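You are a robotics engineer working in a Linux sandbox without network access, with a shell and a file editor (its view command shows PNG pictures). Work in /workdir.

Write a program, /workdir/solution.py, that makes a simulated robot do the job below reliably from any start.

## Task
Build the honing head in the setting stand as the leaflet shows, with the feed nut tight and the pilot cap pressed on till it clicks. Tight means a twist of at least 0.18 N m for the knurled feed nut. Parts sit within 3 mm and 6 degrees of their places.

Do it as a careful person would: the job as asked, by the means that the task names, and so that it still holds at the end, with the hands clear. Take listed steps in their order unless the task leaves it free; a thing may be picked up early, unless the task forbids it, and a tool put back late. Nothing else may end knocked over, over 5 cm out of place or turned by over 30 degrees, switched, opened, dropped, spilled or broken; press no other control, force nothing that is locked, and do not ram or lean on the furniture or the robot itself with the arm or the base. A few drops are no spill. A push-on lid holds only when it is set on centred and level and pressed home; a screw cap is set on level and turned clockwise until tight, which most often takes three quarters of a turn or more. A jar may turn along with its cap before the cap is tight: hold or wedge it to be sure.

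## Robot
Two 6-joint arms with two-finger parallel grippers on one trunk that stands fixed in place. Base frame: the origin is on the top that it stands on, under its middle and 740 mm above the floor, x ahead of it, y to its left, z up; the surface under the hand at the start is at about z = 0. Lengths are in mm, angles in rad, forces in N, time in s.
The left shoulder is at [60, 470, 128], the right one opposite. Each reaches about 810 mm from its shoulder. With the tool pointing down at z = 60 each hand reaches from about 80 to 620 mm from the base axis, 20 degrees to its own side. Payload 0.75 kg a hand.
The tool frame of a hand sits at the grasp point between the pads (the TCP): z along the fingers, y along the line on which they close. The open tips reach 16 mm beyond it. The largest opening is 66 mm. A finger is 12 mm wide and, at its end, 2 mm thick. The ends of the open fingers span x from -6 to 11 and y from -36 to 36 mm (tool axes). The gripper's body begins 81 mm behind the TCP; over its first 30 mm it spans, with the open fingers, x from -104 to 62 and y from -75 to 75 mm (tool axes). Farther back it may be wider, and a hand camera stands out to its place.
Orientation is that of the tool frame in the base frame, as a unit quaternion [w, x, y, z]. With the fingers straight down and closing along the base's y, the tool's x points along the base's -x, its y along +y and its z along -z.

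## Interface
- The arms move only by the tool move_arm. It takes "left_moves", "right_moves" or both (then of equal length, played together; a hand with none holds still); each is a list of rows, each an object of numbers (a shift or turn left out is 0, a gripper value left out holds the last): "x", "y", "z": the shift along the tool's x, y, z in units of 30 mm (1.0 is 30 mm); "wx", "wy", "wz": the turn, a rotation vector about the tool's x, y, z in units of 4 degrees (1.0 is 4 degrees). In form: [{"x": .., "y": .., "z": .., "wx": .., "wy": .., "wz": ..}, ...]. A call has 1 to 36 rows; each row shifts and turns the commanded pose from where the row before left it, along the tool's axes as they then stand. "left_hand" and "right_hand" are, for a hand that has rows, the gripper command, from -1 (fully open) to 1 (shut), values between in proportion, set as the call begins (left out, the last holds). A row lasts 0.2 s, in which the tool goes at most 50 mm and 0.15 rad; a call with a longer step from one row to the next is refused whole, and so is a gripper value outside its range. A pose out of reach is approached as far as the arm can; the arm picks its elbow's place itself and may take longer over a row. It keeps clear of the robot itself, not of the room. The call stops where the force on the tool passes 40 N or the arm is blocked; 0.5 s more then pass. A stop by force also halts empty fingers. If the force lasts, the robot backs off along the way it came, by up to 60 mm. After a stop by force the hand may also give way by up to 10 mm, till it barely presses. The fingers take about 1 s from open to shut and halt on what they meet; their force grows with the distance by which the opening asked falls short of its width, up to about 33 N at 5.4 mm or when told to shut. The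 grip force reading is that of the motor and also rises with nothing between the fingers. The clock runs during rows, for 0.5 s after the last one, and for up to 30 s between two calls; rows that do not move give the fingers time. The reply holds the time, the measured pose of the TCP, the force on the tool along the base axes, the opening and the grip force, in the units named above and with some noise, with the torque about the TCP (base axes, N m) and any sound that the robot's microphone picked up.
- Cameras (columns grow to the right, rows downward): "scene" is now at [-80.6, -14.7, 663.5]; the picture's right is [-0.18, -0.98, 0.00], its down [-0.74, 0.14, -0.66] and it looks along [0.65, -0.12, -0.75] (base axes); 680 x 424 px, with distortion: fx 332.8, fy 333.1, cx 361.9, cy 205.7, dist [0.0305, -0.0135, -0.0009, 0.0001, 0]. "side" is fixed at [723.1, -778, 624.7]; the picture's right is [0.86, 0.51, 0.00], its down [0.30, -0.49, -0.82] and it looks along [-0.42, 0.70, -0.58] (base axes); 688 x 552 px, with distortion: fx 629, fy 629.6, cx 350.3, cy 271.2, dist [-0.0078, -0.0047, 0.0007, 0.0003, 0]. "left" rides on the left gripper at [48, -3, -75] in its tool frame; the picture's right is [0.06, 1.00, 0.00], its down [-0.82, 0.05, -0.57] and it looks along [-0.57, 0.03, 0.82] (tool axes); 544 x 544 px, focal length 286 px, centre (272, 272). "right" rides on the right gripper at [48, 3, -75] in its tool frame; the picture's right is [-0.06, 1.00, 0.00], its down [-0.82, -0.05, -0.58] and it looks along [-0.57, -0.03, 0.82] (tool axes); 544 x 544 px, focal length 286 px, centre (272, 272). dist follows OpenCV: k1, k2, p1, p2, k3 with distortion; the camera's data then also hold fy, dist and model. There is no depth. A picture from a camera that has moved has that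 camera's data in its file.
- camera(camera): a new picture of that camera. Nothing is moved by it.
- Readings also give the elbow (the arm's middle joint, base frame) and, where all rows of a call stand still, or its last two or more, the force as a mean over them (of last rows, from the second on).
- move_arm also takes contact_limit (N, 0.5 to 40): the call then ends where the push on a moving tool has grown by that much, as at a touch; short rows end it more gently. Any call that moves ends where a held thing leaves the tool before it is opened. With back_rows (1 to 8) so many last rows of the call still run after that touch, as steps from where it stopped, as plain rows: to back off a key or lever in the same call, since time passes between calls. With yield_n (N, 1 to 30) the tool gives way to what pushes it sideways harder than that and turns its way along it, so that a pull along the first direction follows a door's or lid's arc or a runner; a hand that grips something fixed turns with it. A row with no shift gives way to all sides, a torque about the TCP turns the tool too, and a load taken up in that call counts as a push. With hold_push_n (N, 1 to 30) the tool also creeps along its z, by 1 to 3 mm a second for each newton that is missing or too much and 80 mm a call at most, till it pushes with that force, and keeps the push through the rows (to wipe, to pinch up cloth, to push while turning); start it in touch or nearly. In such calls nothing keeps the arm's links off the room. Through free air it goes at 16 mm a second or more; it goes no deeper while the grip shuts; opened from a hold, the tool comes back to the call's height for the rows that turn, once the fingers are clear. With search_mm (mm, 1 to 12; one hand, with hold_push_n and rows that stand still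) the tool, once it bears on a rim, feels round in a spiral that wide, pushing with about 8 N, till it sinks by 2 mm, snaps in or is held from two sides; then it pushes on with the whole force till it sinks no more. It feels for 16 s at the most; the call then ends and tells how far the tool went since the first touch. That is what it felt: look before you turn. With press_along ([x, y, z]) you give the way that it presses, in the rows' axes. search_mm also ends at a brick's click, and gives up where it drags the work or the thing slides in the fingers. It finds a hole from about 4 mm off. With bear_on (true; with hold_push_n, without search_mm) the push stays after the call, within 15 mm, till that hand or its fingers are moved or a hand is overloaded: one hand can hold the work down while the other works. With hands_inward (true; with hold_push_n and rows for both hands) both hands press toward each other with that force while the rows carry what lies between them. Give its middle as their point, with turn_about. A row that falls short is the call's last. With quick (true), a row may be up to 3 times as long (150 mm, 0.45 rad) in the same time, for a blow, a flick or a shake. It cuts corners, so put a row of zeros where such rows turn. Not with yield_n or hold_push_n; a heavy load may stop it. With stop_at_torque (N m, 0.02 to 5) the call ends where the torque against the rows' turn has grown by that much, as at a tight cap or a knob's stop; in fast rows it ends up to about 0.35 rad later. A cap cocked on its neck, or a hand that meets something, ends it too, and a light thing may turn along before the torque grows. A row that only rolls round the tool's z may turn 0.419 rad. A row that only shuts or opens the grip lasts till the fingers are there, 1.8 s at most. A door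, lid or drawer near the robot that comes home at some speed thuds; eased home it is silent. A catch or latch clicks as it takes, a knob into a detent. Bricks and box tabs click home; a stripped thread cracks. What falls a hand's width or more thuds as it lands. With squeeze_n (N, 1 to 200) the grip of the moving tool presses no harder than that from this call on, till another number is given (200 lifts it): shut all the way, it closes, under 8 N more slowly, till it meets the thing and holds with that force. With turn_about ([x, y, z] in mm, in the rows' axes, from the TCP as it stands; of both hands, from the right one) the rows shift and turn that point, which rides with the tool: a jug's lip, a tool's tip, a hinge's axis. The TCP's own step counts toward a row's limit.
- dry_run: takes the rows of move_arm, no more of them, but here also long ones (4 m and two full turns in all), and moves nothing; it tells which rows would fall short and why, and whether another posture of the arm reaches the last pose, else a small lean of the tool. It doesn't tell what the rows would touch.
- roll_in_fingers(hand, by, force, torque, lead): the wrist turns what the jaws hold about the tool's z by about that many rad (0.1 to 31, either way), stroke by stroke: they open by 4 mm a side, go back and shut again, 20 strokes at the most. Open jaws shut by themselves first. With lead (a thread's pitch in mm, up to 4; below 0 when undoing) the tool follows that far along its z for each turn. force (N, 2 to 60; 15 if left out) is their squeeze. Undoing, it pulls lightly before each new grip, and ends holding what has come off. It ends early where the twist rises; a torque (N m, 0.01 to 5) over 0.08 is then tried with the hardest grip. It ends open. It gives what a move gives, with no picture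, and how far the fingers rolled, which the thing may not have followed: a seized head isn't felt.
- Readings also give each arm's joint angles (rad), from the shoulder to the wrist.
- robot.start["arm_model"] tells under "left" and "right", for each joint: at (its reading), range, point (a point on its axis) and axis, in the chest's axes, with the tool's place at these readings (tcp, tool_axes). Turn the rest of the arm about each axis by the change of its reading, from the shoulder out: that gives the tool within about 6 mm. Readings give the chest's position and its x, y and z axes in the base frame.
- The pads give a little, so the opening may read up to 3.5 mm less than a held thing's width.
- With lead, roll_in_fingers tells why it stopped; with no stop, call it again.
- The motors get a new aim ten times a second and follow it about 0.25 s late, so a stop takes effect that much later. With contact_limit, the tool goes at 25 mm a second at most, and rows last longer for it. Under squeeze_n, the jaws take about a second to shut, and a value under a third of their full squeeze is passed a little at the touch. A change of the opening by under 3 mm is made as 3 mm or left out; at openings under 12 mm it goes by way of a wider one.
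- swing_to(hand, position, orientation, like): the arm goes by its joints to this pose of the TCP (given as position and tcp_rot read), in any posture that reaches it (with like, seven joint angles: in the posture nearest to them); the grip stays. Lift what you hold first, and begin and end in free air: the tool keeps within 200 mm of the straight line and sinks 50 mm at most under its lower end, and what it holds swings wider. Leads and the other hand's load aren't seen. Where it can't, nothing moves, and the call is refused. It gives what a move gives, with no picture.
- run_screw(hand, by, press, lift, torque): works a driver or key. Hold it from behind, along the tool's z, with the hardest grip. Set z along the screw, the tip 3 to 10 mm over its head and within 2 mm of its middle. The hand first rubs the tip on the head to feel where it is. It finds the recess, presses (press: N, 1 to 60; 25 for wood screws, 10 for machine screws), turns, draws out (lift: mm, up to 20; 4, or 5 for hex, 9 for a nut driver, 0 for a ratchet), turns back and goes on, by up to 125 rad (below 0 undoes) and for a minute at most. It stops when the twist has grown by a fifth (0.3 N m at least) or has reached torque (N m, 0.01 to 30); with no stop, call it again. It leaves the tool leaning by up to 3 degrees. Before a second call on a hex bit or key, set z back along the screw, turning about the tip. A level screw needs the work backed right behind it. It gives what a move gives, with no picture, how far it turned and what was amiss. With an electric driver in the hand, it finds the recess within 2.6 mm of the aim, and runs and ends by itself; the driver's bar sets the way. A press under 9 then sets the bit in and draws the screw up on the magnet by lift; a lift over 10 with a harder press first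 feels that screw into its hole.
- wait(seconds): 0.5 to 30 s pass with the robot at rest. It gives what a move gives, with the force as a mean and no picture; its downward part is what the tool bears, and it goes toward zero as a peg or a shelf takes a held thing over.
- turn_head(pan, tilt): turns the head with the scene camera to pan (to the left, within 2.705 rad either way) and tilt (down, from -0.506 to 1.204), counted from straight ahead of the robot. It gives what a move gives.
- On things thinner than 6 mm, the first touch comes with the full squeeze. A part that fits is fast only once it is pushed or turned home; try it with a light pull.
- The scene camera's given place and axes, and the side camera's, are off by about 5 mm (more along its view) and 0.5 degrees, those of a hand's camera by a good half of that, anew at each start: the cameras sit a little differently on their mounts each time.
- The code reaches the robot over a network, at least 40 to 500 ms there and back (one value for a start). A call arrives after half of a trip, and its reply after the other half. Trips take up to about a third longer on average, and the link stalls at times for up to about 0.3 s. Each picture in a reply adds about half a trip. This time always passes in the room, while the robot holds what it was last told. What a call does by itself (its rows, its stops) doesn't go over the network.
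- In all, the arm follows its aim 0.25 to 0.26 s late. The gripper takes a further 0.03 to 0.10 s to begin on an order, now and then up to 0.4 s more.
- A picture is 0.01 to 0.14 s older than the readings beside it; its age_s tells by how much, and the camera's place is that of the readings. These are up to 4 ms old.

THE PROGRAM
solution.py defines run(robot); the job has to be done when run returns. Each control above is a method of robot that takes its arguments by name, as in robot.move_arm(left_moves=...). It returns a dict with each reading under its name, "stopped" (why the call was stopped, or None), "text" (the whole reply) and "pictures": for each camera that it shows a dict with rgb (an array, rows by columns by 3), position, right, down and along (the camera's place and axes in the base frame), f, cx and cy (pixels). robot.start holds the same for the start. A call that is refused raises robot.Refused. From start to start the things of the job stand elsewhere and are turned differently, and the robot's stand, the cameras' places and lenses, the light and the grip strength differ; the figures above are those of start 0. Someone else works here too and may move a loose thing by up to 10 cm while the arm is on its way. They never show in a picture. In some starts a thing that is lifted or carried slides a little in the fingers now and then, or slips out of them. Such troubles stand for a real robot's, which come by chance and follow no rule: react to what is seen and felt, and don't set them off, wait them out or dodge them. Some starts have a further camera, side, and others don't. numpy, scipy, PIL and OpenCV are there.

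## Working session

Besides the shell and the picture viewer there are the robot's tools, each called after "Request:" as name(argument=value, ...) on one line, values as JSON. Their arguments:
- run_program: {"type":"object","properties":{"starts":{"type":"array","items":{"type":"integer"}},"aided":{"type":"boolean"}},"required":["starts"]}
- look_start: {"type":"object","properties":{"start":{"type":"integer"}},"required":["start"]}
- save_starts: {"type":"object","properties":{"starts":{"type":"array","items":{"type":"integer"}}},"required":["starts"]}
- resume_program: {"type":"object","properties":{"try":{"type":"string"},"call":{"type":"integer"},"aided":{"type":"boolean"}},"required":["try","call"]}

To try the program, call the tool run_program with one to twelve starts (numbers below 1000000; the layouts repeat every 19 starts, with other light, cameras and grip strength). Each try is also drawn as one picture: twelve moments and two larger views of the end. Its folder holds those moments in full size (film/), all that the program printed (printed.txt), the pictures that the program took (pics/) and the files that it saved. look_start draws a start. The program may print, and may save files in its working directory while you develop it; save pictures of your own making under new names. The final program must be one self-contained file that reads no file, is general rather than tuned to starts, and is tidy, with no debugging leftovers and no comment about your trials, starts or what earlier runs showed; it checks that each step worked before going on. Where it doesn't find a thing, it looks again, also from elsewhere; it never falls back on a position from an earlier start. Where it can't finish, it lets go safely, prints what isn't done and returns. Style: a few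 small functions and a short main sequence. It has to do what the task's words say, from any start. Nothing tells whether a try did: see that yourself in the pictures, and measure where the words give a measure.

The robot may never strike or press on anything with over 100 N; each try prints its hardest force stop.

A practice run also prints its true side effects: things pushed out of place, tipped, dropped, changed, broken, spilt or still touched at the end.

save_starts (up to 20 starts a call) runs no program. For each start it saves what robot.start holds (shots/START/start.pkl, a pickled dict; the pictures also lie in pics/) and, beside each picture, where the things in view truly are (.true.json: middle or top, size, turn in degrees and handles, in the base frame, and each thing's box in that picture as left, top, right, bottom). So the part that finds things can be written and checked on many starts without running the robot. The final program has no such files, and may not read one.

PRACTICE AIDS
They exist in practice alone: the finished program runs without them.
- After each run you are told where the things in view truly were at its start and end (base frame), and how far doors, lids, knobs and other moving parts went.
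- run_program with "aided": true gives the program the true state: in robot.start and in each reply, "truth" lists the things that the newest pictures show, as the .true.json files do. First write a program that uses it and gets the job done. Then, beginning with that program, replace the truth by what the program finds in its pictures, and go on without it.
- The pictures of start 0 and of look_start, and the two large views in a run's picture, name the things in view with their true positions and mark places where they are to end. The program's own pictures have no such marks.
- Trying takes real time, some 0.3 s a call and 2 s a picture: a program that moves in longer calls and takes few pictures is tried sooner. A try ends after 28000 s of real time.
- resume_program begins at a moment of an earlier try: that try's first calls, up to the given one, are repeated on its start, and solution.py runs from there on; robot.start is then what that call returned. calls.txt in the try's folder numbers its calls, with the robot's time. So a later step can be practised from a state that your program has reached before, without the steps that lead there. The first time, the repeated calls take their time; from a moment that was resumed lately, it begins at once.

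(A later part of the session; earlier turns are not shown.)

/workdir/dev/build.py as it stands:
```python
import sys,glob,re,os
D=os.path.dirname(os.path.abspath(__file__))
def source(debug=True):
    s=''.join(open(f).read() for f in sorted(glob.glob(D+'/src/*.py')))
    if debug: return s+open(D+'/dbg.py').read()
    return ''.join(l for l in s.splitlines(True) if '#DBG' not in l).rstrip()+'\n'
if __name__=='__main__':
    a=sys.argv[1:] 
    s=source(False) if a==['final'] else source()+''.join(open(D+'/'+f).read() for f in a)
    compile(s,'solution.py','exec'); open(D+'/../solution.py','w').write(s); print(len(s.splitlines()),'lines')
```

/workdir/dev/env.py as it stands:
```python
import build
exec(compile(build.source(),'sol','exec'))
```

```bash
cd /workdir/dev; cat src/f_cell.py src/g_plan.py
```

```text
# ---------------------------------------------------------------- the work place

PARKED = np.array([0.15, -0.45, 1.7, 0, 1.75, 0.15])


def pointing(azimuth, tilt):
    """The tool's turn for fingers that point down and lean by `tilt` towards the azimuth."""
    return spin(azimuth) @ pitch(np.pi - tilt)


class Cell:
    """The arms, the things round them, and moves that keep clear of those things."""

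    def __init__(self, robot):
        self.robot = robot
        self.arms = [Arm(robot, side) for side in SIDES]
        self.things = {"robot": Thing("robot", np.eye(4))}
        self.calibration, self.floor, self.retrying = None, 0, False

    @property
    def table(self):
        """The table round the stand, with a wall at its far edge."""
        return Thing("table", level(self.things["stand"].pose) if "stand" in self.things else shift(300))

    def whim(self):
        """A random cost that makes a further try differ from the one that failed."""
        return 1.5 * RANDOM.random() * self.retrying

    def others(self, *things):
        """Everything that stands somewhere, but these."""
        held = [arm.hold.part for arm in self.arms if arm.hold]
        return [thing for thing in self.things.values() if thing not in things and thing not in held]

    def gap(self, arm, joints, opening, ignore=(), hold=None, within=30):
        """How far the arm at these joints, with what it holds, keeps from everything and from its shoulder's axis."""
        elbow, wrist, tool = links(arm.side, joints + arm.offsets)
        points, radii = hand_balls(round(opening))
        points = np.vstack([apply(tool, points), np.linspace(elbow[:3, 3], wrist[:3, 3], 8)])
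        radii = np.r_[radii, [42] * 8]
        if hold:
            carried = apply(tool @ hold.pose, hold.part.shape.corners)
            points, radii = np.vstack([points, carried]), np.r_[radii, np.zeros(len(carried))]
        least = min(within, (points[:, 2] - radii).min() - self.floor, norm((wrist[:3, 3] - shoulder(arm.side))[:2]) - 50,
                    WALL - (apply(inv(self.table.pose), points)[:, 0] + radii).max())
        for thing in self.others(*ignore):
            least = thing.gap(points, radii, least)
        return least

    def route_is_clear(self, arm, waypoints, margin):
        """Whether the way keeps the margin; close to its ends it may be as tight as they are."""
        def gap(joints):
            return self.gap(arm, joints, arm.opening, hold=arm.hold)

        tips = np.array([forward(arm.side, joints)[:3, 3] for joints in waypoints])
        needed = np.minimum(gap(waypoints[0]) + 0.2 * norm(tips - tips[0]), gap(waypoints[-1]) + 0.2 * norm(tips - tips[-1]))
        return all(gap(waypoints[index]) >= min(margin, needed[index] - 1) for index in RANDOM.permutation(len(tips)))

    def route(self, arm, goal, margin):
        """Waypoints of a way to these joint readings that keeps the margin, or else half of it; None if there is none."""
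        start = arm.goal
        detours = [[]] + [[start + a * UPWARD, goal + b * UPWARD]
                          for a, b in sorted(itertools.product((0, 0.15, 0.3, 0.5), repeat=2), key=sum)[1:]]
        detours += [[via + 0.3 * UPWARD + RANDOM.normal(0, 0.3, 6) for via in (start, goal)] for _ in range(60)]
        for least, vias in itertools.product((margin, margin / 2), detours):
            corners = [start, *(np.clip(via, LOWEST, HIGHEST) for via in vias), goal]
            waypoints = np.vstack([start] + [arm.joint_steps(a, b) for a, b in zip(corners, corners[1:])])
            if self.route_is_clear(arm, waypoints, least):
                return [*waypoints[1:], goal]
        return None

    def travel(self, arm, goal, margin=22):
        """Takes the arm to these joint readings on a way that is clear, with the other arm parked."""
        for other in self.arms:
            if other is not arm and other.goal is not PARKED and goal is not PARKED:
                self.travel(other, PARKED)
        waypoints = goal is not None and self.route(arm, goal, margin)
        if not waypoints:
            raise Failed("no clear way for the %s arm" % arm.side)
        say("   travel", arm.side, len(waypoints), goal)  #DBG
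        arm.follow(waypoints)

    def park(self):
        for arm in self.arms:
            if arm.goal is not PARKED:
                self.travel(arm, PARKED)
            if arm.adrift:
                arm.swing(PARKED)

    def look(self, arm, kinds=FIXTURES):
        """A view from the hand that also improves the calibration on these fixtures; what is seated on one goes along with it."""
        view = arm.look()
        self.calibration.place(view, arm)
        if arm.hold:
            view.blockers.append(arm.hold.part.at(view.tool @ arm.hold.pose))
        riders = [(thing, inv(thing.base.pose) @ thing.pose) for thing in self.others() if thing.base]
        for fixture in sorted((self.things[kind] for kind in kinds), key=lambda each: view.scale_at(each.middle)):
            if view.scale_at(fixture.middle) > 0.7 and (len(kinds) == 1 or fixture.exact and view.shows(fixture.middle)):
                view.sighted = self.calibration.sight(arm, view, fixture, self.others(fixture))
                fixture.exact |= view.sighted
                for thing, seat in riders:
                    thing.pose = thing.base.pose @ seat
        view.balance(self.table, self.others())
        return view

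    def viewpoints(self, arm, target, distances, margin=25):
        """Joint readings from which the hand's camera looks at the target."""
        options = itertools.product(np.arange(0, 360, 30) * DEG, np.array([-20, 0, 25, 45]) * DEG, distances)
        found = (arm.joints_for(shift(*target) @ pointing(azimuth, tilt) @ shift(10, 0, -distance), 0.1)
                 for azimuth, tilt, distance in options)
        return [joints for joints in found if joints is not None and abs(joints[3]) < 1.2 and abs(joints[5]) < 2
                and self.gap(arm, joints, FULL_OPENING, within=margin) >= margin]

    def calibrate(self, arm, kinds):
        """Looks at these fixtures one after the other, each time in a posture unlike the earlier ones."""
        def merit(joints):
            novelty = min([norm((joints - old) * (2, 2, 2, 1.5, 1.5, 0.7)) for old in used] + [1.6])
            return (novelty - 0.25 * np.abs(joints - arm.joints).max() - 0.1 * abs(joints[5])
                    - norm(forward(arm.side, joints)[:3, 3] - self.things[kind].middle) / 200)

        used = []
        for kind in kinds:
            options = self.viewpoints(arm, self.things[kind].middle, (200, 240, 290))
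            for _ in range(min(4, len(options))):
                used.append(max(options, key=merit))
                self.travel(arm, used[-1], 28)
                if self.look(arm, [kind]).sighted:
                    break
            else:
                if kind in ("stand", "rack") and options:
                    raise Failed("the %s hand cannot make out the %s" % (arm.side, kind))


# ---------------------------------------------------------------- choosing grasps

TIP = np.array([3.0, 0, 16])
BACK_OFF = 45
FEET = {"cone": 54, "cup": 84, "spring": 104, "washer": 122, "nut": 134.5, "cap": 148}
RELEASES = {"cone": 8, "cup": 4, "spring": 6, "washer": 3, "nut": 0, "cap": 1}


class Grasp:
    """The tool's pose in a part's frame, the part's width between the fingers, and how much is lost by choosing it."""

    def __init__(self, point, azimuth, tilt, depth, width, cost):
        self.tool = shift(*point) @ pointing(azimuth * DEG, tilt * DEG) @ shift(*(depth * np.eye(3)[2] - TIP))
        self.point, self.azimuth, self.width, self.cost = point, azimuth, width, cost


def upright_grasps(height, depth, width, step=15, cost=0):
    """Grasps across the axis at this height, with the finger tips `depth` beyond it; for tight places also a little off it."""
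    return [Grasp(apply(spin(azimuth * DEG), (-np.copysign(back, tilt), 0, height)), azimuth, tilt, depth, width,
                  cost + abs(tilt) / 25 + (tilt < 0) + 0.6 * back)
            for azimuth in range(0, 360, step) for tilt in (0, 12, 25, 40, 55, -15, -30, -45) for back in (0, 3.5)]


def lying_grasps(point, room, width, azimuths=range(0, 360, 15)):
    """Grasps for a part that lies, with the hand either way round and the finger tips at most `room` below the point."""
    depths = {tilt: min((room - 5 * abs(np.cos(tilt * DEG))) / np.sin(tilt * DEG), 8) for tilt in (42, 52, 62, 74, 90, 110, 130)}
    return [Grasp(point, azimuth + turn, -tilt if turn else tilt, depth, width, 2 + tilt / 45 + turn / 180)
            for azimuth in azimuths for tilt, depth in depths.items() for turn in (0, 180)]


def stone_grasps():
    grasps = lying_grasps((2.2, 0, 43), 3.8, 7, [180]) + lying_grasps((0, 0, 40), 3.2, 11.45, [104, 256])
    grasps += lying_grasps((-4.3, 0, 53), 6, 11.8, [0])
    for tilt in (45, 38, 52, 30, 20, 0, -30, -45, 62):
        cost = abs(tilt - 45) / 30
        grasps += [Grasp((-4.3, 0, 56), azimuth, tilt, 6, 11.8, cost) for azimuth in (0, 180)]
        grasps += [Grasp((-2.83, 0, 57.5), azimuth, tilt, 2, 5.9, cost + 1) for azimuth in (90, 270)]
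    return grasps


GRASPS = {"body": upright_grasps(75, 7, 42, 90) + lying_grasps((0, 0, 64), 18, 42),
          "stone": stone_grasps(),
          "cone": upright_grasps(39, 6, 16.8) + upright_grasps(45, 5, 16.8, cost=1) + lying_grasps((0, 0, 41), 6.2, 16.8),
          "cup": upright_grasps(9, 5, 45) + lying_grasps((0, 0, 8), 6.5, 45),
          "spring": upright_grasps(10, 5, 16) + lying_grasps((0, 0, 10), 6, 16),
          "washer": upright_grasps(3, 10, 24.6) + upright_grasps(4, 2.8, 26, cost=1),
          "nut": upright_grasps(8, 4.5, 32) + lying_grasps((0, 0, 7), 6.5, 32),
          "cap": upright_grasps(8, 4.5, 18) + lying_grasps((0, 0, 8), 6.5, 18)}


class Job:
    """The seats on an anchor that a part may go to, and the heights over them where it hovers, enters and is let go."""

    def __init__(self, anchor, seats, hover, entry, release):
        self.anchor, self.seats, self.hover, self.entry, self.release = anchor, seats, hover, entry, release
        self.heights = np.linspace(hover, release, 5)

    def only(self, seats):
        return Job(self.anchor, seats, self.hover, self.entry, self.release)

    def still_free(self, cell, part):
        """The job without the seats in which another part of this kind sits."""
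        taken = [inv(self.anchor.pose) @ thing.pose for thing in cell.others(part) if thing.kind == part.kind and thing.base]
        return self.only([seat for seat in self.seats if all(norm((seat - pose)[:3, 3]) > 6 for pose in taken)])


def job_for(cell, part):
    """Where the part belongs in the head."""
    stand, body, cone = (cell.things[kind] for kind in ("stand", "body", "cone"))
    if part.kind == "body":
        return Job(stand, [shift(z=16) @ turn for turn in turns(90)], 55, 26, 0)
    if part.kind == "stone":
        return Job(body, [turn @ shift(17.6, 0, 32.5) for turn in turns(90)], 95, 53.5, 12).still_free(cell, part)
    foot = FEET[part.kind]
    axis, entry = ((inv(body.pose) @ cone.pose)[:2, 3], 12) if part.kind == "cup" else ((0, 0), 156 - foot)
    return Job(body, [shift(*axis, foot) @ turn for turn in turns(15)], 181 - foot, entry, RELEASES[part.kind])


def pockets_for(cell, part):
    """The rack's free pockets, if the part is a stone."""
    seats = [shift(0, y, POCKET_FLOOR) @ turn for y in POCKETS for turn in turns(90) if part.kind == "stone"]
    return Job(cell.things["rack"], seats, 45, 20, 1).still_free(cell, part)


def stopovers(cell, part, most, release=-1.5):
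    """Jobs that set the part down on its way: in a pocket, or standing or lying on one of the nearest free spots of the table."""
    pockets, room = pockets_for(cell, part), 55 + 0.6 * part.shape.middle[2]
    yield from (pockets.only([seat]) for seat in pockets.seats)
    spots = [spot for spot in grid(range(150, 451, 50), range(-400, 401, 50), [0])
             if all(thing.gap([spot + (0, 0, 5)], within=room) >= room for thing in cell.others(part))]
    ways = [turns(15)] * (part.kind != "stone")
    ways += [[resting(part.kind, yaw, 90, *rest) for rest in LYING[part.kind]] for yaw in range(0, 360, 30) if part.kind in LYING]
    for spot in sorted(spots, key=lambda spot: norm(spot - part.middle) + norm(spot - cell.things["stand"].middle) / 2)[:most:2]:
        yield from (Job(cell.things["robot"], [shift(*spot) @ pose for pose in poses], 40, 10, release) for poses in ways)


def rate(cell, arm, stages, part, ceiling, slack=0):
    """The cost of taking these (tool pose, opening) stages; infinite if one is out of reach or touches something."""
    postures = []
    for tool, _ in stages:
        postures.append(arm.joints_for(tool, 0.03 - 0.03 * slack))
        if postures[-1] is None or np.abs(postures[-1] - postures[-2:][0]).max() > 1.2:
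            return np.inf
    cost, gap = max(map(arm.strain, postures)), 12
    for joints, (_, opening) in zip(postures, stages):
        if cost + 6 / gap - 0.5 >= ceiling:
            return np.inf
        gap = min(gap, cell.gap(arm, joints, opening, [part], within=gap) + slack)
        if gap < 0.4:
            return np.inf
    return cost + 6 / gap - 0.5


def wide_for(grasp):
    return min(grasp.width + 14, FULL_OPENING)


def pick_cost(cell, arm, part, grasp, ceiling=np.inf):
    tool = part.pose @ grasp.tool
    if tool[2, 2] > -0.3 or abs(tool[2, 1]) > 0.65:
        return np.inf
    cost = grasp.cost + 6 * abs(tool[2, 1]) + 3 * max(tool[2, 2] + 0.55, 0) + cell.whim()
    stages = [(tool @ shift(z=-back), wide_for(grasp)) for back in (0, 15, 30, BACK_OFF)] + [(shift(z=50) @ tool, grasp.width)]
    cost += rate(cell, arm, stages, part, ceiling - cost, slack=cell.retrying) if cost < ceiling else 0
    if cost < ceiling and cell.things["robot"].gap([tool[:3, 3]], within=75) < 75:
        cost += 12 * arm.hindrance(tool, wide_for(grasp))
    return cost if cost < ceiling else np.inf


def best_seat(cell, arm, part, grasp_tool, width, job, slack=0):
    """The cost of the cheapest of the job's seats for a part that is held like this, and that seat.

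    A hand that is nearly level cannot see where it sets the part, so it is planned for only on the bare table.
    """
    best = (np.inf, None)
    for seat in (seat for seat in job.seats if slack or job.anchor.kind == "robot" or (seat @ grasp_tool)[2, 2] < -0.4):
        tools = [shift(z=height) @ job.anchor.pose @ seat @ grasp_tool for height in job.heights]
        stages = [(tool, width) for tool in tools] + [(tools[-1] @ shift(z=-back), width + 5) for back in (0, 15, BACK_OFF)]
        best = min(best, (rate(cell, arm, stages, part, best[0], slack), seat), key=first)
    return best


def best_grasp(cell, part, job):
    """The cost, the arm and the grasp that serve best both to pick the part up and to take it to a seat."""
    best, seat_costs = (np.inf, None, None), {}
    for grasp, arm in itertools.product(sorted(GRASPS[part.kind], key=lambda each: each.cost), cell.arms):
        cost = pick_cost(cell, arm, part, grasp, best[0])
        if cost < best[0]:
            alike = (arm, grasp.azimuth % SYMMETRY[part.kind], *grasp.tool[2].round(3))
            if alike not in seat_costs:
                seat_costs[alike] = best_seat(cell, arm, part, grasp.tool, grasp.width, job)[0]
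            best = min(best, (cost + seat_costs[alike], arm, grasp), key=first)
    return best


def relay(cell, part, job):
    """The stopover that serves best for a part that cannot be taken straight to its seat."""
    def cost(stop):
        there, pose = best_grasp(cell, part, stop)[0], part.pose
        if there < np.inf:
            part.pose = stop.anchor.pose @ stop.seats[0]
            onward = best_grasp(cell, part, job)[0]
            there += onward if onward < np.inf else best_grasp(cell, part, pockets_for(cell, part))[0] + 30
            part.pose = pose
        return there + 10 * (stop.anchor.kind != "rack")

    best = (np.inf, None)
    for stop in stopovers(cell, part, 5):
        if best[0] > 10 + 8 * (part.kind != "stone") or stop.anchor.kind == "rack":
            best = min(best, (cost(stop), stop), key=first)
    if best[1] is None:
        raise Failed("no grasp fits it")
    return best[1]


def choose_top(cell, part):
    """Takes that one of a fallen part's two like ends for its top by which it is handled better."""
    def cost(pose):
        part.pose = pose
        straight, by_pocket = (best_grasp(cell, part, job(cell, part))[0] for job in (job_for, pockets_for))
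        return min(straight, by_pocket + 30, 100) - pose[2, 2]

    part.pose = min(part.pose, part.pose @ frame((0, 0, 2 * part.shape.middle[2]), (np.pi, 0, 0)), key=cost)


def next_move(cell, parts, job):
    """The part to move next and its job; stones are shared out so that as many slots as can be are in direct reach."""
    shares = [job.only([seat]) for seat in job.seats] if parts[0].kind == "stone" else [job]
    costs = np.array([[min(best_grasp(cell, part, share)[0], 100) for share in shares] for part in parts])
    row, column = min(zip(*linear_sum_assignment(costs)), key=lambda pair: costs[pair])
    return parts[row], shares[column] if costs[row, column] < 100 else relay(cell, parts[row], job)
```

```bash
cd /workdir/dev; cat src/h_find.py; cat dbg.py; cat lg.sh
```

```text
# ---------------------------------------------------------------- measuring how a part rests

LEAST_SCORE = {"body": 0.3, "stone": 0.35, "cone": 0.28, "cup": 0.3, "spring": 0.2, "washer": 0.28, "nut": 0.22, "cap": 0.3}
CONVINCING = 0.7


def colour_match(sights, others, seated):
    """How well the colours suit these (view, thing, evidence) sights.

    A loose grey thing has to stand out from the table. A stone's carrier is dark and has not the abrasive's colour.
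    """
    def share(solid, images, unseen):
        return np.concatenate([unseen] + [on_skin(view, thing, solid, image, others)
                                          for (view, thing, _), image in zip(sights, images)]).mean()

    kind = sights[0][1].kind
    if not seated and kind not in HUES:
        return np.mean([contrast(*sight, 0, 0)[0] for sight in sights])
    coloured = [likeness(view, kind) if seated else evidence for view, _, evidence in sights]
    if kind != "stone":
        return share(0, coloured, [0.4] * 4)
    dark = [ramp(view.tones[..., 1], -0.4, -0.85) * (1 - likeness(view, "stand")) for view, _, _ in sights]
    return min(share(0, coloured, [0.4] * 4), share(1, dark, [0.6] * 8)) - share(1, coloured, [0] * 4)


class Stance:
    """A guess at how a part rests, with its doubt (sideways, height, tilt, yaw, roll) and a handicap for rarer ways."""

    def __init__(self, thing, doubt, handicap=0.0, job=None, seat=None):
        self.thing, self.cov, self.handicap, self.job, self.seat = thing, doubt_about(thing, *doubt), handicap, job, seat

    def fit(self, views, evidences, others):
        """Fits the guess to one view after the other and rates it."""
        thing, cov, fits, sights = self.thing, self.cov, [], []
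        for view, evidence in zip(views, evidences):
            doubt = doubt_in(view, thing.pose)
            fit = locate(view, thing, cov + doubt, others, samples=8)
            fits.append(fit)
            sights.append((view, thing.at(fit.pose), evidence))
            gain = cov @ np.linalg.inv(cov + doubt)
            thing = thing.at(thing.pose @ twist(gain @ untwist(inv(thing.pose) @ fit.pose)))
            cov = cov - gain @ (cov + doubt - np.linalg.inv(np.linalg.inv(cov + doubt) + fit.info)) @ gain.T
        edges = sum(fit.score * fit.count for fit in fits) / (10 + sum(fit.count for fit in fits))
        colour = colour_match(sights, others, self.job)
        self.thing, self.score = thing, edges + 0.3 * colour - self.handicap
        self.detail = np.r_[[fit.score for fit in fits], edges, colour]  #DBG
        if not self.job:
            self.score -= 0.04 * np.clip(abs(rest_gap(thing, others)) - 1, 0, 6)
        self.seen = edges > LEAST_SCORE[thing.kind] and colour > 0.22 and (self.job or gap_to(others, [thing.middle]) > -4.5)
        return self

    @property
    def seated(self):
        lean = 10 if self.job and self.job.anchor.kind == "rack" else 6
        return self.job and self.thing.pose[2, 3] < self.seat[2, 3] + 3 and self.thing.pose[2, 2] > np.cos(lean * DEG)


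def doubt_about(thing, sideways, height, tilt, yaw, roll):
    """The covariance of a thing's pose from doubts about its middle, in mm and degrees."""
    cov = carry_over(spread(sideways, sideways, height, tilt, tilt, yaw), shift(*-thing.middle) @ thing.pose)
    return cov + spread(0, 0, 0, 0, 0, 0 if thing.kind in ROUND else roll)


def gap_to(things, points):
    """The least distance of the points from those of the things that have been measured; below 0 inside one."""
    return min((thing.gap(points) for thing in things if thing.exact), default=30)


def rest_gap(thing, others):
    """How far the thing floats over everything else, or sinks into it."""
    points = apply(thing.pose, thing.shape.points)
    return min(points[:, 2].min(), gap_to(others, points))


def tops_near(cell, point, reach):
    """The heights of the table and of the fixtures' flat tops near the point."""
    solids = [(hull, np.ptp(hull, axis=0), apply(inv(cell.things[kind].pose), point) - hull.mean(0))
              for kind in FIXTURES for hull in SHAPES[kind].hulls]
    return {0} | {hull[:, 2].max() for hull, size, offset in solids
                  if size[:2].min() > 14 and (np.abs(offset) - size / 2)[:2].max() < reach}


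def seat_stances(part, job, seats):
    """The part sitting in one of these seats of the job, or stuck on its way down to it."""
    for seat in (job.anchor.pose @ seat for seat in seats):
        play, lean = (1.1, 3) if job.anchor.kind == "rack" else (0.7, 1.5 if part.kind == "stone" else 0.05)
        yield Stance(part.at(seat), (play, 0.3, lean, 0.01, 2.5), 0, job, seat)
        for height in np.arange(7, job.entry, 12):
            yield Stance(part.at(shift(z=height) @ seat), (1.5, 4, 8 if part.kind in ROUND else 2, 0.01, 2.5), 0.07, job, seat)


def free_stances(cell, part, views, evidences):
    """The part standing, lying or leaning near where it is thought to be: the likeliest guesses for each in turn.

    An upturned cup gets an allowance for its faint inner edges.
    """
    tops, pixel = tops_near(cell, part.middle, 25 + part.shape.middle[2] / 2), views[0].project(part.middle)
    for poses, doubt, handicap in ((upright_poses, (2.5, 0.2, 0.05, 0.01, 6), 0), (lying_poses, (3, 0.2, 0.5, 7, 6), 0.04),
                                   (leaning_poses, (4, 4, 9, 9, 12), 0.08))[:2 + (len(tops) > 1)]:
        guesses = (set_at(views[0], pixel, part.at(shift(z=top) @ pose)) for top in tops for pose in poses(part.kind))
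        slid = [contrast(views[0], guess, evidences[0], 32) for guess in guesses]
        slid.sort(key=lambda each: each[0] + contrast(views[1], each[1], evidences[1], 5)[0], reverse=True)
        yield [Stance(thing, doubt, handicap - 0.05 * (thing.pose[2, 2] < -0.5)) for _, thing in slid[:4]]


def measure(cell, part, views, seated, freely=True, least=0.38):
    """Takes over the stance that suits the views best: one of the seated ones, or a free one. Tells whether any does."""
    others, fitted = cell.others(part), []
    evidences = [evidence_for(view, part.kind, others) for view in views]
    for stances in itertools.chain([seated], free_stances(cell, part, views, evidences) if freely else []):
        fitted += [stance for stance in stances if stance.fit(views, evidences, others).seen and stance.score > least]
        say_stances(part, stances)  #DBG
        if any(stance.score > CONVINCING for stance in fitted):
            break
    if fitted:
        best = max(fitted, key=lambda stance: stance.score)
        part.pose, part.exact = best.thing.pose, True
        part.base = (best.job.anchor.base or best.job.anchor) if best.seated else None
        say("measured", part.kind, float(best.score), part.middle, part.pose[:3, 2], part.base and part.base.kind); truth(part.kind)  #DBG
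    return bool(fitted)


def seen_share(thing, eye, others):
    """About how much of what the thing can show of its colour is seen from the eye."""
    return len(thing.in_sight(thing.shape.skins[0][:60], eye, others)) / 25


def look_at(cell, thing, earlier=(), distance=95):
    """A view of the thing from above, from a direction unlike those of the earlier views."""
    def cost(option):
        arm, joints = option
        eye = (forward(arm.side, joints + arm.offsets) @ arm.mount)[:3, 3]
        rays = np.array([eye] + [view.pose[:3, 3] for view in earlier]) - thing.middle
        ray, *old_rays = rays / norm(rays)[:, None]
        effort = arm.strain(joints) + 0.3 * np.abs(joints - arm.joints).max() + norm(thing.middle - shoulder(arm.side)) / 600
        return (effort + norm(eye - thing.middle) / 150 + 6 * sum(max(0.55 - norm(ray - old), 0) for old in old_rays)
                + 2 * abs(ray[2] - 0.85) - 4 * min(seen_share(thing, eye, cell.others(thing)), 0.8) + cell.whim())

    distances = distance + 0.75 * thing.shape.middle[2] + np.array([0, 40, 90])
    options = [(arm, joints) for arm in cell.arms for joints in cell.viewpoints(arm, thing.middle, distances)]
    for arm, joints in sorted(options, key=cost)[:5]:
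        if cell.route(arm, joints, 28):
            cell.travel(arm, joints, 28)
            return cell.look(arm)
    return None


def seats_near(cell, part):
    """The part's stances in the seats near which it is thought to be."""
    return [stance for job in (job_for(cell, part), pockets_for(cell, part))
            for stance in seat_stances(part, job, job.seats[:None if part.kind == "stone" else 1])
            if norm((stance.thing.middle - part.middle)[:2]) < 30]


def examine(cell, part):
    """Measures from two sides how and where the part and its loose neighbours rest. Tells whether it is there."""
    views = [look_at(cell, part)]
    views.append(views[0] and look_at(cell, part, views))
    if not all(views):
        return False
    for thing in cell.others(part):
        if thing.kind in LOOSE and not thing.exact and norm((thing.middle - part.middle)[:2]) < 125:
            measure(cell, thing, views, [], least=0.55)
    return measure(cell, part, views, seats_near(cell, part))


# ---------------------------------------------------------------- searching the table

HEAD_TURNS = ((-0.1, 0.97), (-0.5, 1.15), (0.3, 1.1))
NOWHERE = shift(z=5000)
LOOSE = ("cap", "spring", "cone", "washer", "cup", "body", "nut")


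def head_view(cell, pan, tilt):
    """A picture from the head's camera with the arms out of the way, set right by the stand once that is known."""
    cell.park()
    cell.robot.turn_head(pan=pan, tilt=tilt)
    picture = cell.robot.camera(camera="scene")["pictures"]["scene"]
    view, stand = View(picture), cell.things.get("stand")
    keep_picture(view, picture, "scene")  #DBG
    if stand and stand.exact:
        fit = locate(view, stand, 2 * doubt_in(view, stand.pose), cell.others(stand))
        if fit.score > 0.3:
            view.pose = stand.pose @ inv(fit.pose) @ view.pose
    view.balance(cell.table, cell.others())
    return view


def find_fixtures(cell, view):
    """Starts the list of things anew with the leaflet, the fixtures and the stones in the rack's pockets."""
    things = cell.things = {"robot": cell.things["robot"]}
    guesses = [shift(*place) for place in grid(range(400, 721, 80), range(-300, 301, 150), [0])]
    fit = locate(view, Thing("leaflet", guesses[0]), spread(35, 70, 1, 0.3, 0.3, 7), cell.others(), guesses, samples=6)
    if fit.score < 0.3:
        raise Failed("the leaflet is not in sight")
    things["leaflet"] = Thing("leaflet", level(fit.pose))
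    for kind in FIXTURES:
        found = spot(view, kind, evidence_for(view, kind, cell.others()))
        if not found:
            raise Failed("the %s is not in sight" % kind)
        thing = found[0][1]
        things[kind] = thing.at(level(locate(view, thing, spread(4, 4, 0.1, 0.1, 0.1, 5), cell.others()).pose))
        view.balance(cell.table, cell.others())
        for y in POCKETS if kind == "rack" else ():
            stone = things["stone %d" % y] = Thing("stone", things[kind].pose @ shift(0, y, POCKET_FLOOR) @ spin(np.pi))
            stone.base = things[kind]
    things.update({kind: Thing(kind, NOWHERE) for kind in LOOSE})


def survey(cell, view):
    """Notes where the view shows the loose things, unless it agrees with what is known."""
    leaflet = cell.things["leaflet"]
    fit = locate(view, leaflet, spread(30, 30, 1, 0.3, 0.3, 5), cell.others(leaflet))
    if fit.score > 0.4:
        leaflet.pose = level(fit.pose)
    for part in cell.others():
        loose, others = part.kind in LEAST_SCORE and not part.base, cell.others(part)
        if part.pose is NOWHERE or loose and seen_share(part, view.pose[:3, 3], others) > 0.6:
            evidence = evidence_for(view, part.kind, others)
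            for score, thing in spot(view, part.kind, evidence)[:1]:
                elsewhere = norm(thing.middle - part.middle) > 25 * part.exact
                if elsewhere and score > max(contrast(view, part, evidence, 8)[0] + 0.2, 0.5):
                    part.pose, part.exact = thing.pose, False
                    say("spotted", part.kind, float(score), part.middle); truth(part.kind)  #DBG


def overviews(cell, near):
    """Views of the table from the head, then of one patch after the other from a hand, the nearest first."""
    for turn in HEAD_TURNS:
        yield head_view(cell, *turn)
    for patch in sorted(grid((90, 270, 450), range(-480, 400, 170), [0]), key=lambda patch: norm(patch - near)):
        yield look_at(cell, Thing("cup", shift(*patch)), distance=190)


def leads(cell, part):
    """Poses at which the part may be: where the head now sees it, where it was last, then whatever looks like it."""
    last = part.at(part.pose)
    if last.pose is NOWHERE or not seats_near(cell, part):
        survey(cell, head_view(cell, *HEAD_TURNS[0]))
    spotted = (thing for view in filter(None, overviews(cell, last.middle))
               for score, thing in spot(view, part.kind, evidence_for(view, part.kind, cell.others(part)))[:3] if score > 0.55)
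    tried = [part.at(NOWHERE)]
    for thing in itertools.chain([part.at(part.pose), last], spotted):
        if all(norm(thing.middle - old.middle) > 25 for old in tried):
            tried.append(thing)
            yield thing.pose


def find(cell, part):
    """Looks for the part until a hand's camera has measured it. The hands stay high while the tall body may be anywhere."""
    cell.floor = 160 * (part.kind == "body")
    for pose in leads(cell, part):
        part.pose, part.exact = pose, False
        if examine(cell, part):
            cell.floor = 0
            if part.kind in TWO_ENDED and part.pose[2, 2] < 0.7:
                choose_top(cell, part)
            return
        part.base = None
    part.pose = NOWHERE
    raise Failed("it is nowhere to be seen")

import pickle, time, os
np.set_printoptions(precision=2, suppress=True, linewidth=170)
DBG = dict(out=None, n=0, robot=None, live=False, time=0)
def say(*a):
    if DBG['live']: print(*['%.2f' % x if isinstance(x, float) else x for x in a], file=DBG['out'], flush=True)
    elif DBG.get('echo'): print(*['%.2f' % x if isinstance(x, float) else x for x in a])
def dump(x):
    if DBG['live']:
        with open('fits.pkl', 'ab') as f: pickle.dump(x, f)
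def keep_picture(view, picture, cam):
    DBG['n'] += 1; view.id = DBG['n']
    if DBG['live']:
        meta = {k: v for k, v in picture.items() if k != 'rgb'}
        dump(('pic', view.id, cam, meta, cv2.imencode('.png', picture['rgb'])[1], view.pose, getattr(view, 'joints', None), getattr(view, 'tool', None), DBG['robot'].opening(cam)))
def pack(t): return (t.kind, t.pose)
def record(view, thing, cov, others, guesses, fit):
    dump(('fit', getattr(view, 'id', 0), pack(thing), cov, [pack(o) for o in others], guesses, fit.pose, fit.info, fit.score, fit.count, view.pose))
    d = untwist(inv(thing.pose) @ fit.pose)
    say('   fit', '#%d' % getattr(view, 'id', 0), thing.kind, float(fit.score), fit.count, d[:3], d[3:] / DEG)
class Spy:
    STD = ('time', 'left_', 'right_', 'chest', 'head', 'left joints', 'right joints', 'stops so far')
    def __init__(s, robot):
        s.r = robot; s.start = robot.start; s.Refused = robot.Refused; s.last = robot.start; s.n = 0
        DBG.update(out=open('log.txt', 'w'), live=True, robot=s)
    def opening(s, cam): return s.last.get(cam + '_opening')
    def __getattr__(s, name):
        def call(**kw):
            if s.last['time'] > DBG.get("limit", 1400): raise SystemExit('TIME')
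            r = getattr(s.r, name)(**kw); s.n += 1
            if 'left_position' in r:
                s.last = r
                dump(('call', s.n, name, kw, {k: v for k, v in r.items() if k not in ('pictures', 'truth')}))
                x = ' | '.join(l for l in r['text'].split('\n') if not l.startswith(s.STD))
                if x: say('   >>', s.n, name, x[:400])
            if r.get('truth'):
                s.truth = r['truth']
                if name == 'camera': dump(('true', DBG['n'] + 1, r['truth']))
            return r
        return call
def stamp(*a):
    r = DBG['robot']
    if r: say('==', *a, '| call', r.n, 't', r.last['time'], 'cpu', time.process_time(), 'MB', __import__('resource').getrusage(0).ru_maxrss // 1024)
def checkpoint(cell, name):
    r = DBG['robot']
    if not r: return
    stamp(name)
    key = {id(t): k for k, t in cell.things.items()}
    state = dict(things={k: (t.kind, t.pose, t.base and key[id(t.base)], t.exact) for k, t in cell.things.items()},
                 arms=[{k: v for k, v in a.__dict__.items() if k not in ('hold', 'reply', 'robot')} for a in cell.arms],
                 hold=[a.hold and (key[id(a.hold.part)], {k: v for k, v in a.hold.__dict__.items() if k != 'part'}) for a in cell.arms],
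                 cal=cell.calibration and {k: v for k, v in cell.calibration.__dict__.items() if k not in ('arms', 'fixtures')}, call=r.n, last={k: v for k, v in r.last.items() if k != 'pictures'},
                 extra={k: v for k, v in cell.__dict__.items() if k not in ('robot', 'arms', 'things', 'calibration')})
    pickle.dump(state, open('cp_%03d_%s.pkl' % (r.n, name.split()[-1]), 'wb'))
def restore(robot, path):
    s = pickle.load(open(path, 'rb')); robot.start = robot.last = s['last']; robot.n = s['call']; cell = Cell(robot)
    cell.things = {k: Thing(*v[:2]) for k, v in s['things'].items()}; cell.__dict__.update(s['extra'])
    for k, v in s['things'].items(): cell.things[k].base, cell.things[k].exact = v[2] and cell.things[v[2]], v[3]
    for a, d, h in zip(cell.arms, s['arms'], s['hold']):
        a.__dict__.update(d)
        if np.allclose(a.goal, PARKED): a.goal = PARKED
        if h: a.hold = Hold.__new__(Hold); a.hold.__dict__.update(h[1]); a.hold.part = cell.things[h[0]]
    cell.calibration = Calibration(cell.arms, [cell.things[k] for k in FIXTURES]); cell.calibration.__dict__.update(s['cal'])
    return cell
def say_stances(part, stances):
    for s in sorted(stances, key=lambda s: -s.score)[:3]:
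        say('   stance', part.kind, 'seat' if s.job else 'free', float(s.handicap), float(s.score), s.detail, s.thing.middle, s.thing.pose[:3, 2], '%.0f' % (np.arctan2(s.thing.pose[1, 0], s.thing.pose[0, 0]) / DEG))
def truth(name):
    r = DBG['robot']
    if r and hasattr(r, 'truth'): say('   TRUTH', name, [(t['centre'], t['yaw'], t['tilt']) for t in r.truth if name in t['name']])
#!/bin/bash
grep -v "   fit\|glide\|travel\|lower\|sight\|grip\|TRUTH\|stance\|^spotted\|^mount\|== trouble\|   roll\|   press" /workdir/runs/$(printf %03d $1)_start$2/log.txt | sed 's/ cpu.*//' | cut -c1-${W:-140}
```

```bash
cd /workdir/dev; cat u6.py; python3 build.py; ls ../runs | tail -30
```

```text
from q10 import *
import env
def truth_cell(n):
    cell=offline_cell(n); tr=all_truth(n); T=cell.things
    for a in cell.arms: a.mount=frame((47.6,-3*SIDES[a.side],-75.5))@np.array([[0.06,-0.82,-0.57,0],[1,0.05,0.03,0],[0,-0.57,0.82,0],[0,0,0,1]]); a.joints=a.goal=PARKED
    rack=np.mean([t['centre'] for t in tr if 'stone' in t['name']],0)*[1,1,0]
    for k,d in (('rack',(0,0)),('stand',(30,-240)),('holder',(120,-50)),('strip',(110,-480))): T[k]=Thing(k,shift(*rack[:2]+d)); T[k].exact=True
    lf=[t for t in tr if 'leaflet' in t['name']]
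    T['leaflet']=Thing('leaflet',true_pose(lf[0],'leaflet') if lf else shift(rack[0]+330,-100))
    for y in POCKETS: s=T['stone %d'%y]=Thing('stone',T['rack'].pose@shift(0,y,6)@spin(np.pi)); s.base=T['rack']
    for k in LOOSE:
        t=[t for t in tr if k in t['name']][0]; c=np.array(t['centre'])
        T[k]=Thing(k,shift(*c[:2])@resting(k,t['yaw'],0,0,c[2]))
        if n==14 and k=='body': T[k].pose=shift(*c[:2])@resting(k,float(os.environ.get('YAW',0)),90,float(os.environ.get('ROLL',20)),21)
        if k=='washer' and n in (5,12,13,16): T[k].pose=shift(*c[:2])@resting(k,0,25,0,c[2])
    return cell
import os,sys
if __name__=='__main__':
  for n in map(int,sys.argv[1:]):
    cell=truth_cell(n); T=cell.things; cell.floor=160; t0=time.process_time()
    s='L%d views '%n+' '.join('%s%d'%(k[:3],len(cell.viewpoints(a,T[k].middle,(200,240,290)))) for a,ks in zip(cell.arms,(('stand','rack','holder'),('stand','strip'))) for k in ks)
    s+=' body %s |'%[len(cell.viewpoints(a,T['body'].middle,95+58+np.array([0,40,90]))) for a in cell.arms]; cell.floor=0
    for kind in ['body']+['stone']*4+['cone','cup','spring','washer','nut','cap']:
        for _ in range(4):
            parts=[t for t in cell.others() if t.kind==kind and t.base is not T['stand']]; parts=[p for p in parts if not p.base] or parts
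            nv=sum(len(cell.viewpoints(a,parts[0].middle,95+0.75*parts[0].shape.middle[2]+np.array([0,40,90]))) for a in cell.arms)
            try: part,job=next_move(cell,parts,job_for(cell,parts[0]))
            except Failed as e: s+=' %s FAILED'%kind; break
            c,arm,g=best_grasp(cell,part,job); c2,seat=best_seat(cell,arm,part,g.tool,g.width,job)
            s+=' %s:%s%.1f%s%s'%(kind[:3],arm.side[0],c,'' if job.anchor.kind in('body','stand') else '>'+job.anchor.kind[:2],'' if nv>8 else '(v%d)'%nv)
            part.pose=job.anchor.pose@seat; part.base=None if job.anchor.kind=='robot' else (job.anchor.base or job.anchor)
            if part.base is T['stand']: break
    print(s,'cpu %.0f'%(time.process_time()-t0),flush=True)
2038 lines
027_start133
028_start118
029_start118
030_start118
031_start117
031_start134
031_start135
031_start136
031_start137
031_start138
031_start146
031_start147
031_start148
031_start149
031_start150
031_start151
032_start117
033_start148
034_start137
034_start147
034_start150
034_start152
034_start153
034_start154
034_start155
034_start157
034_start158
034_start159
034_start161
034_start162
```

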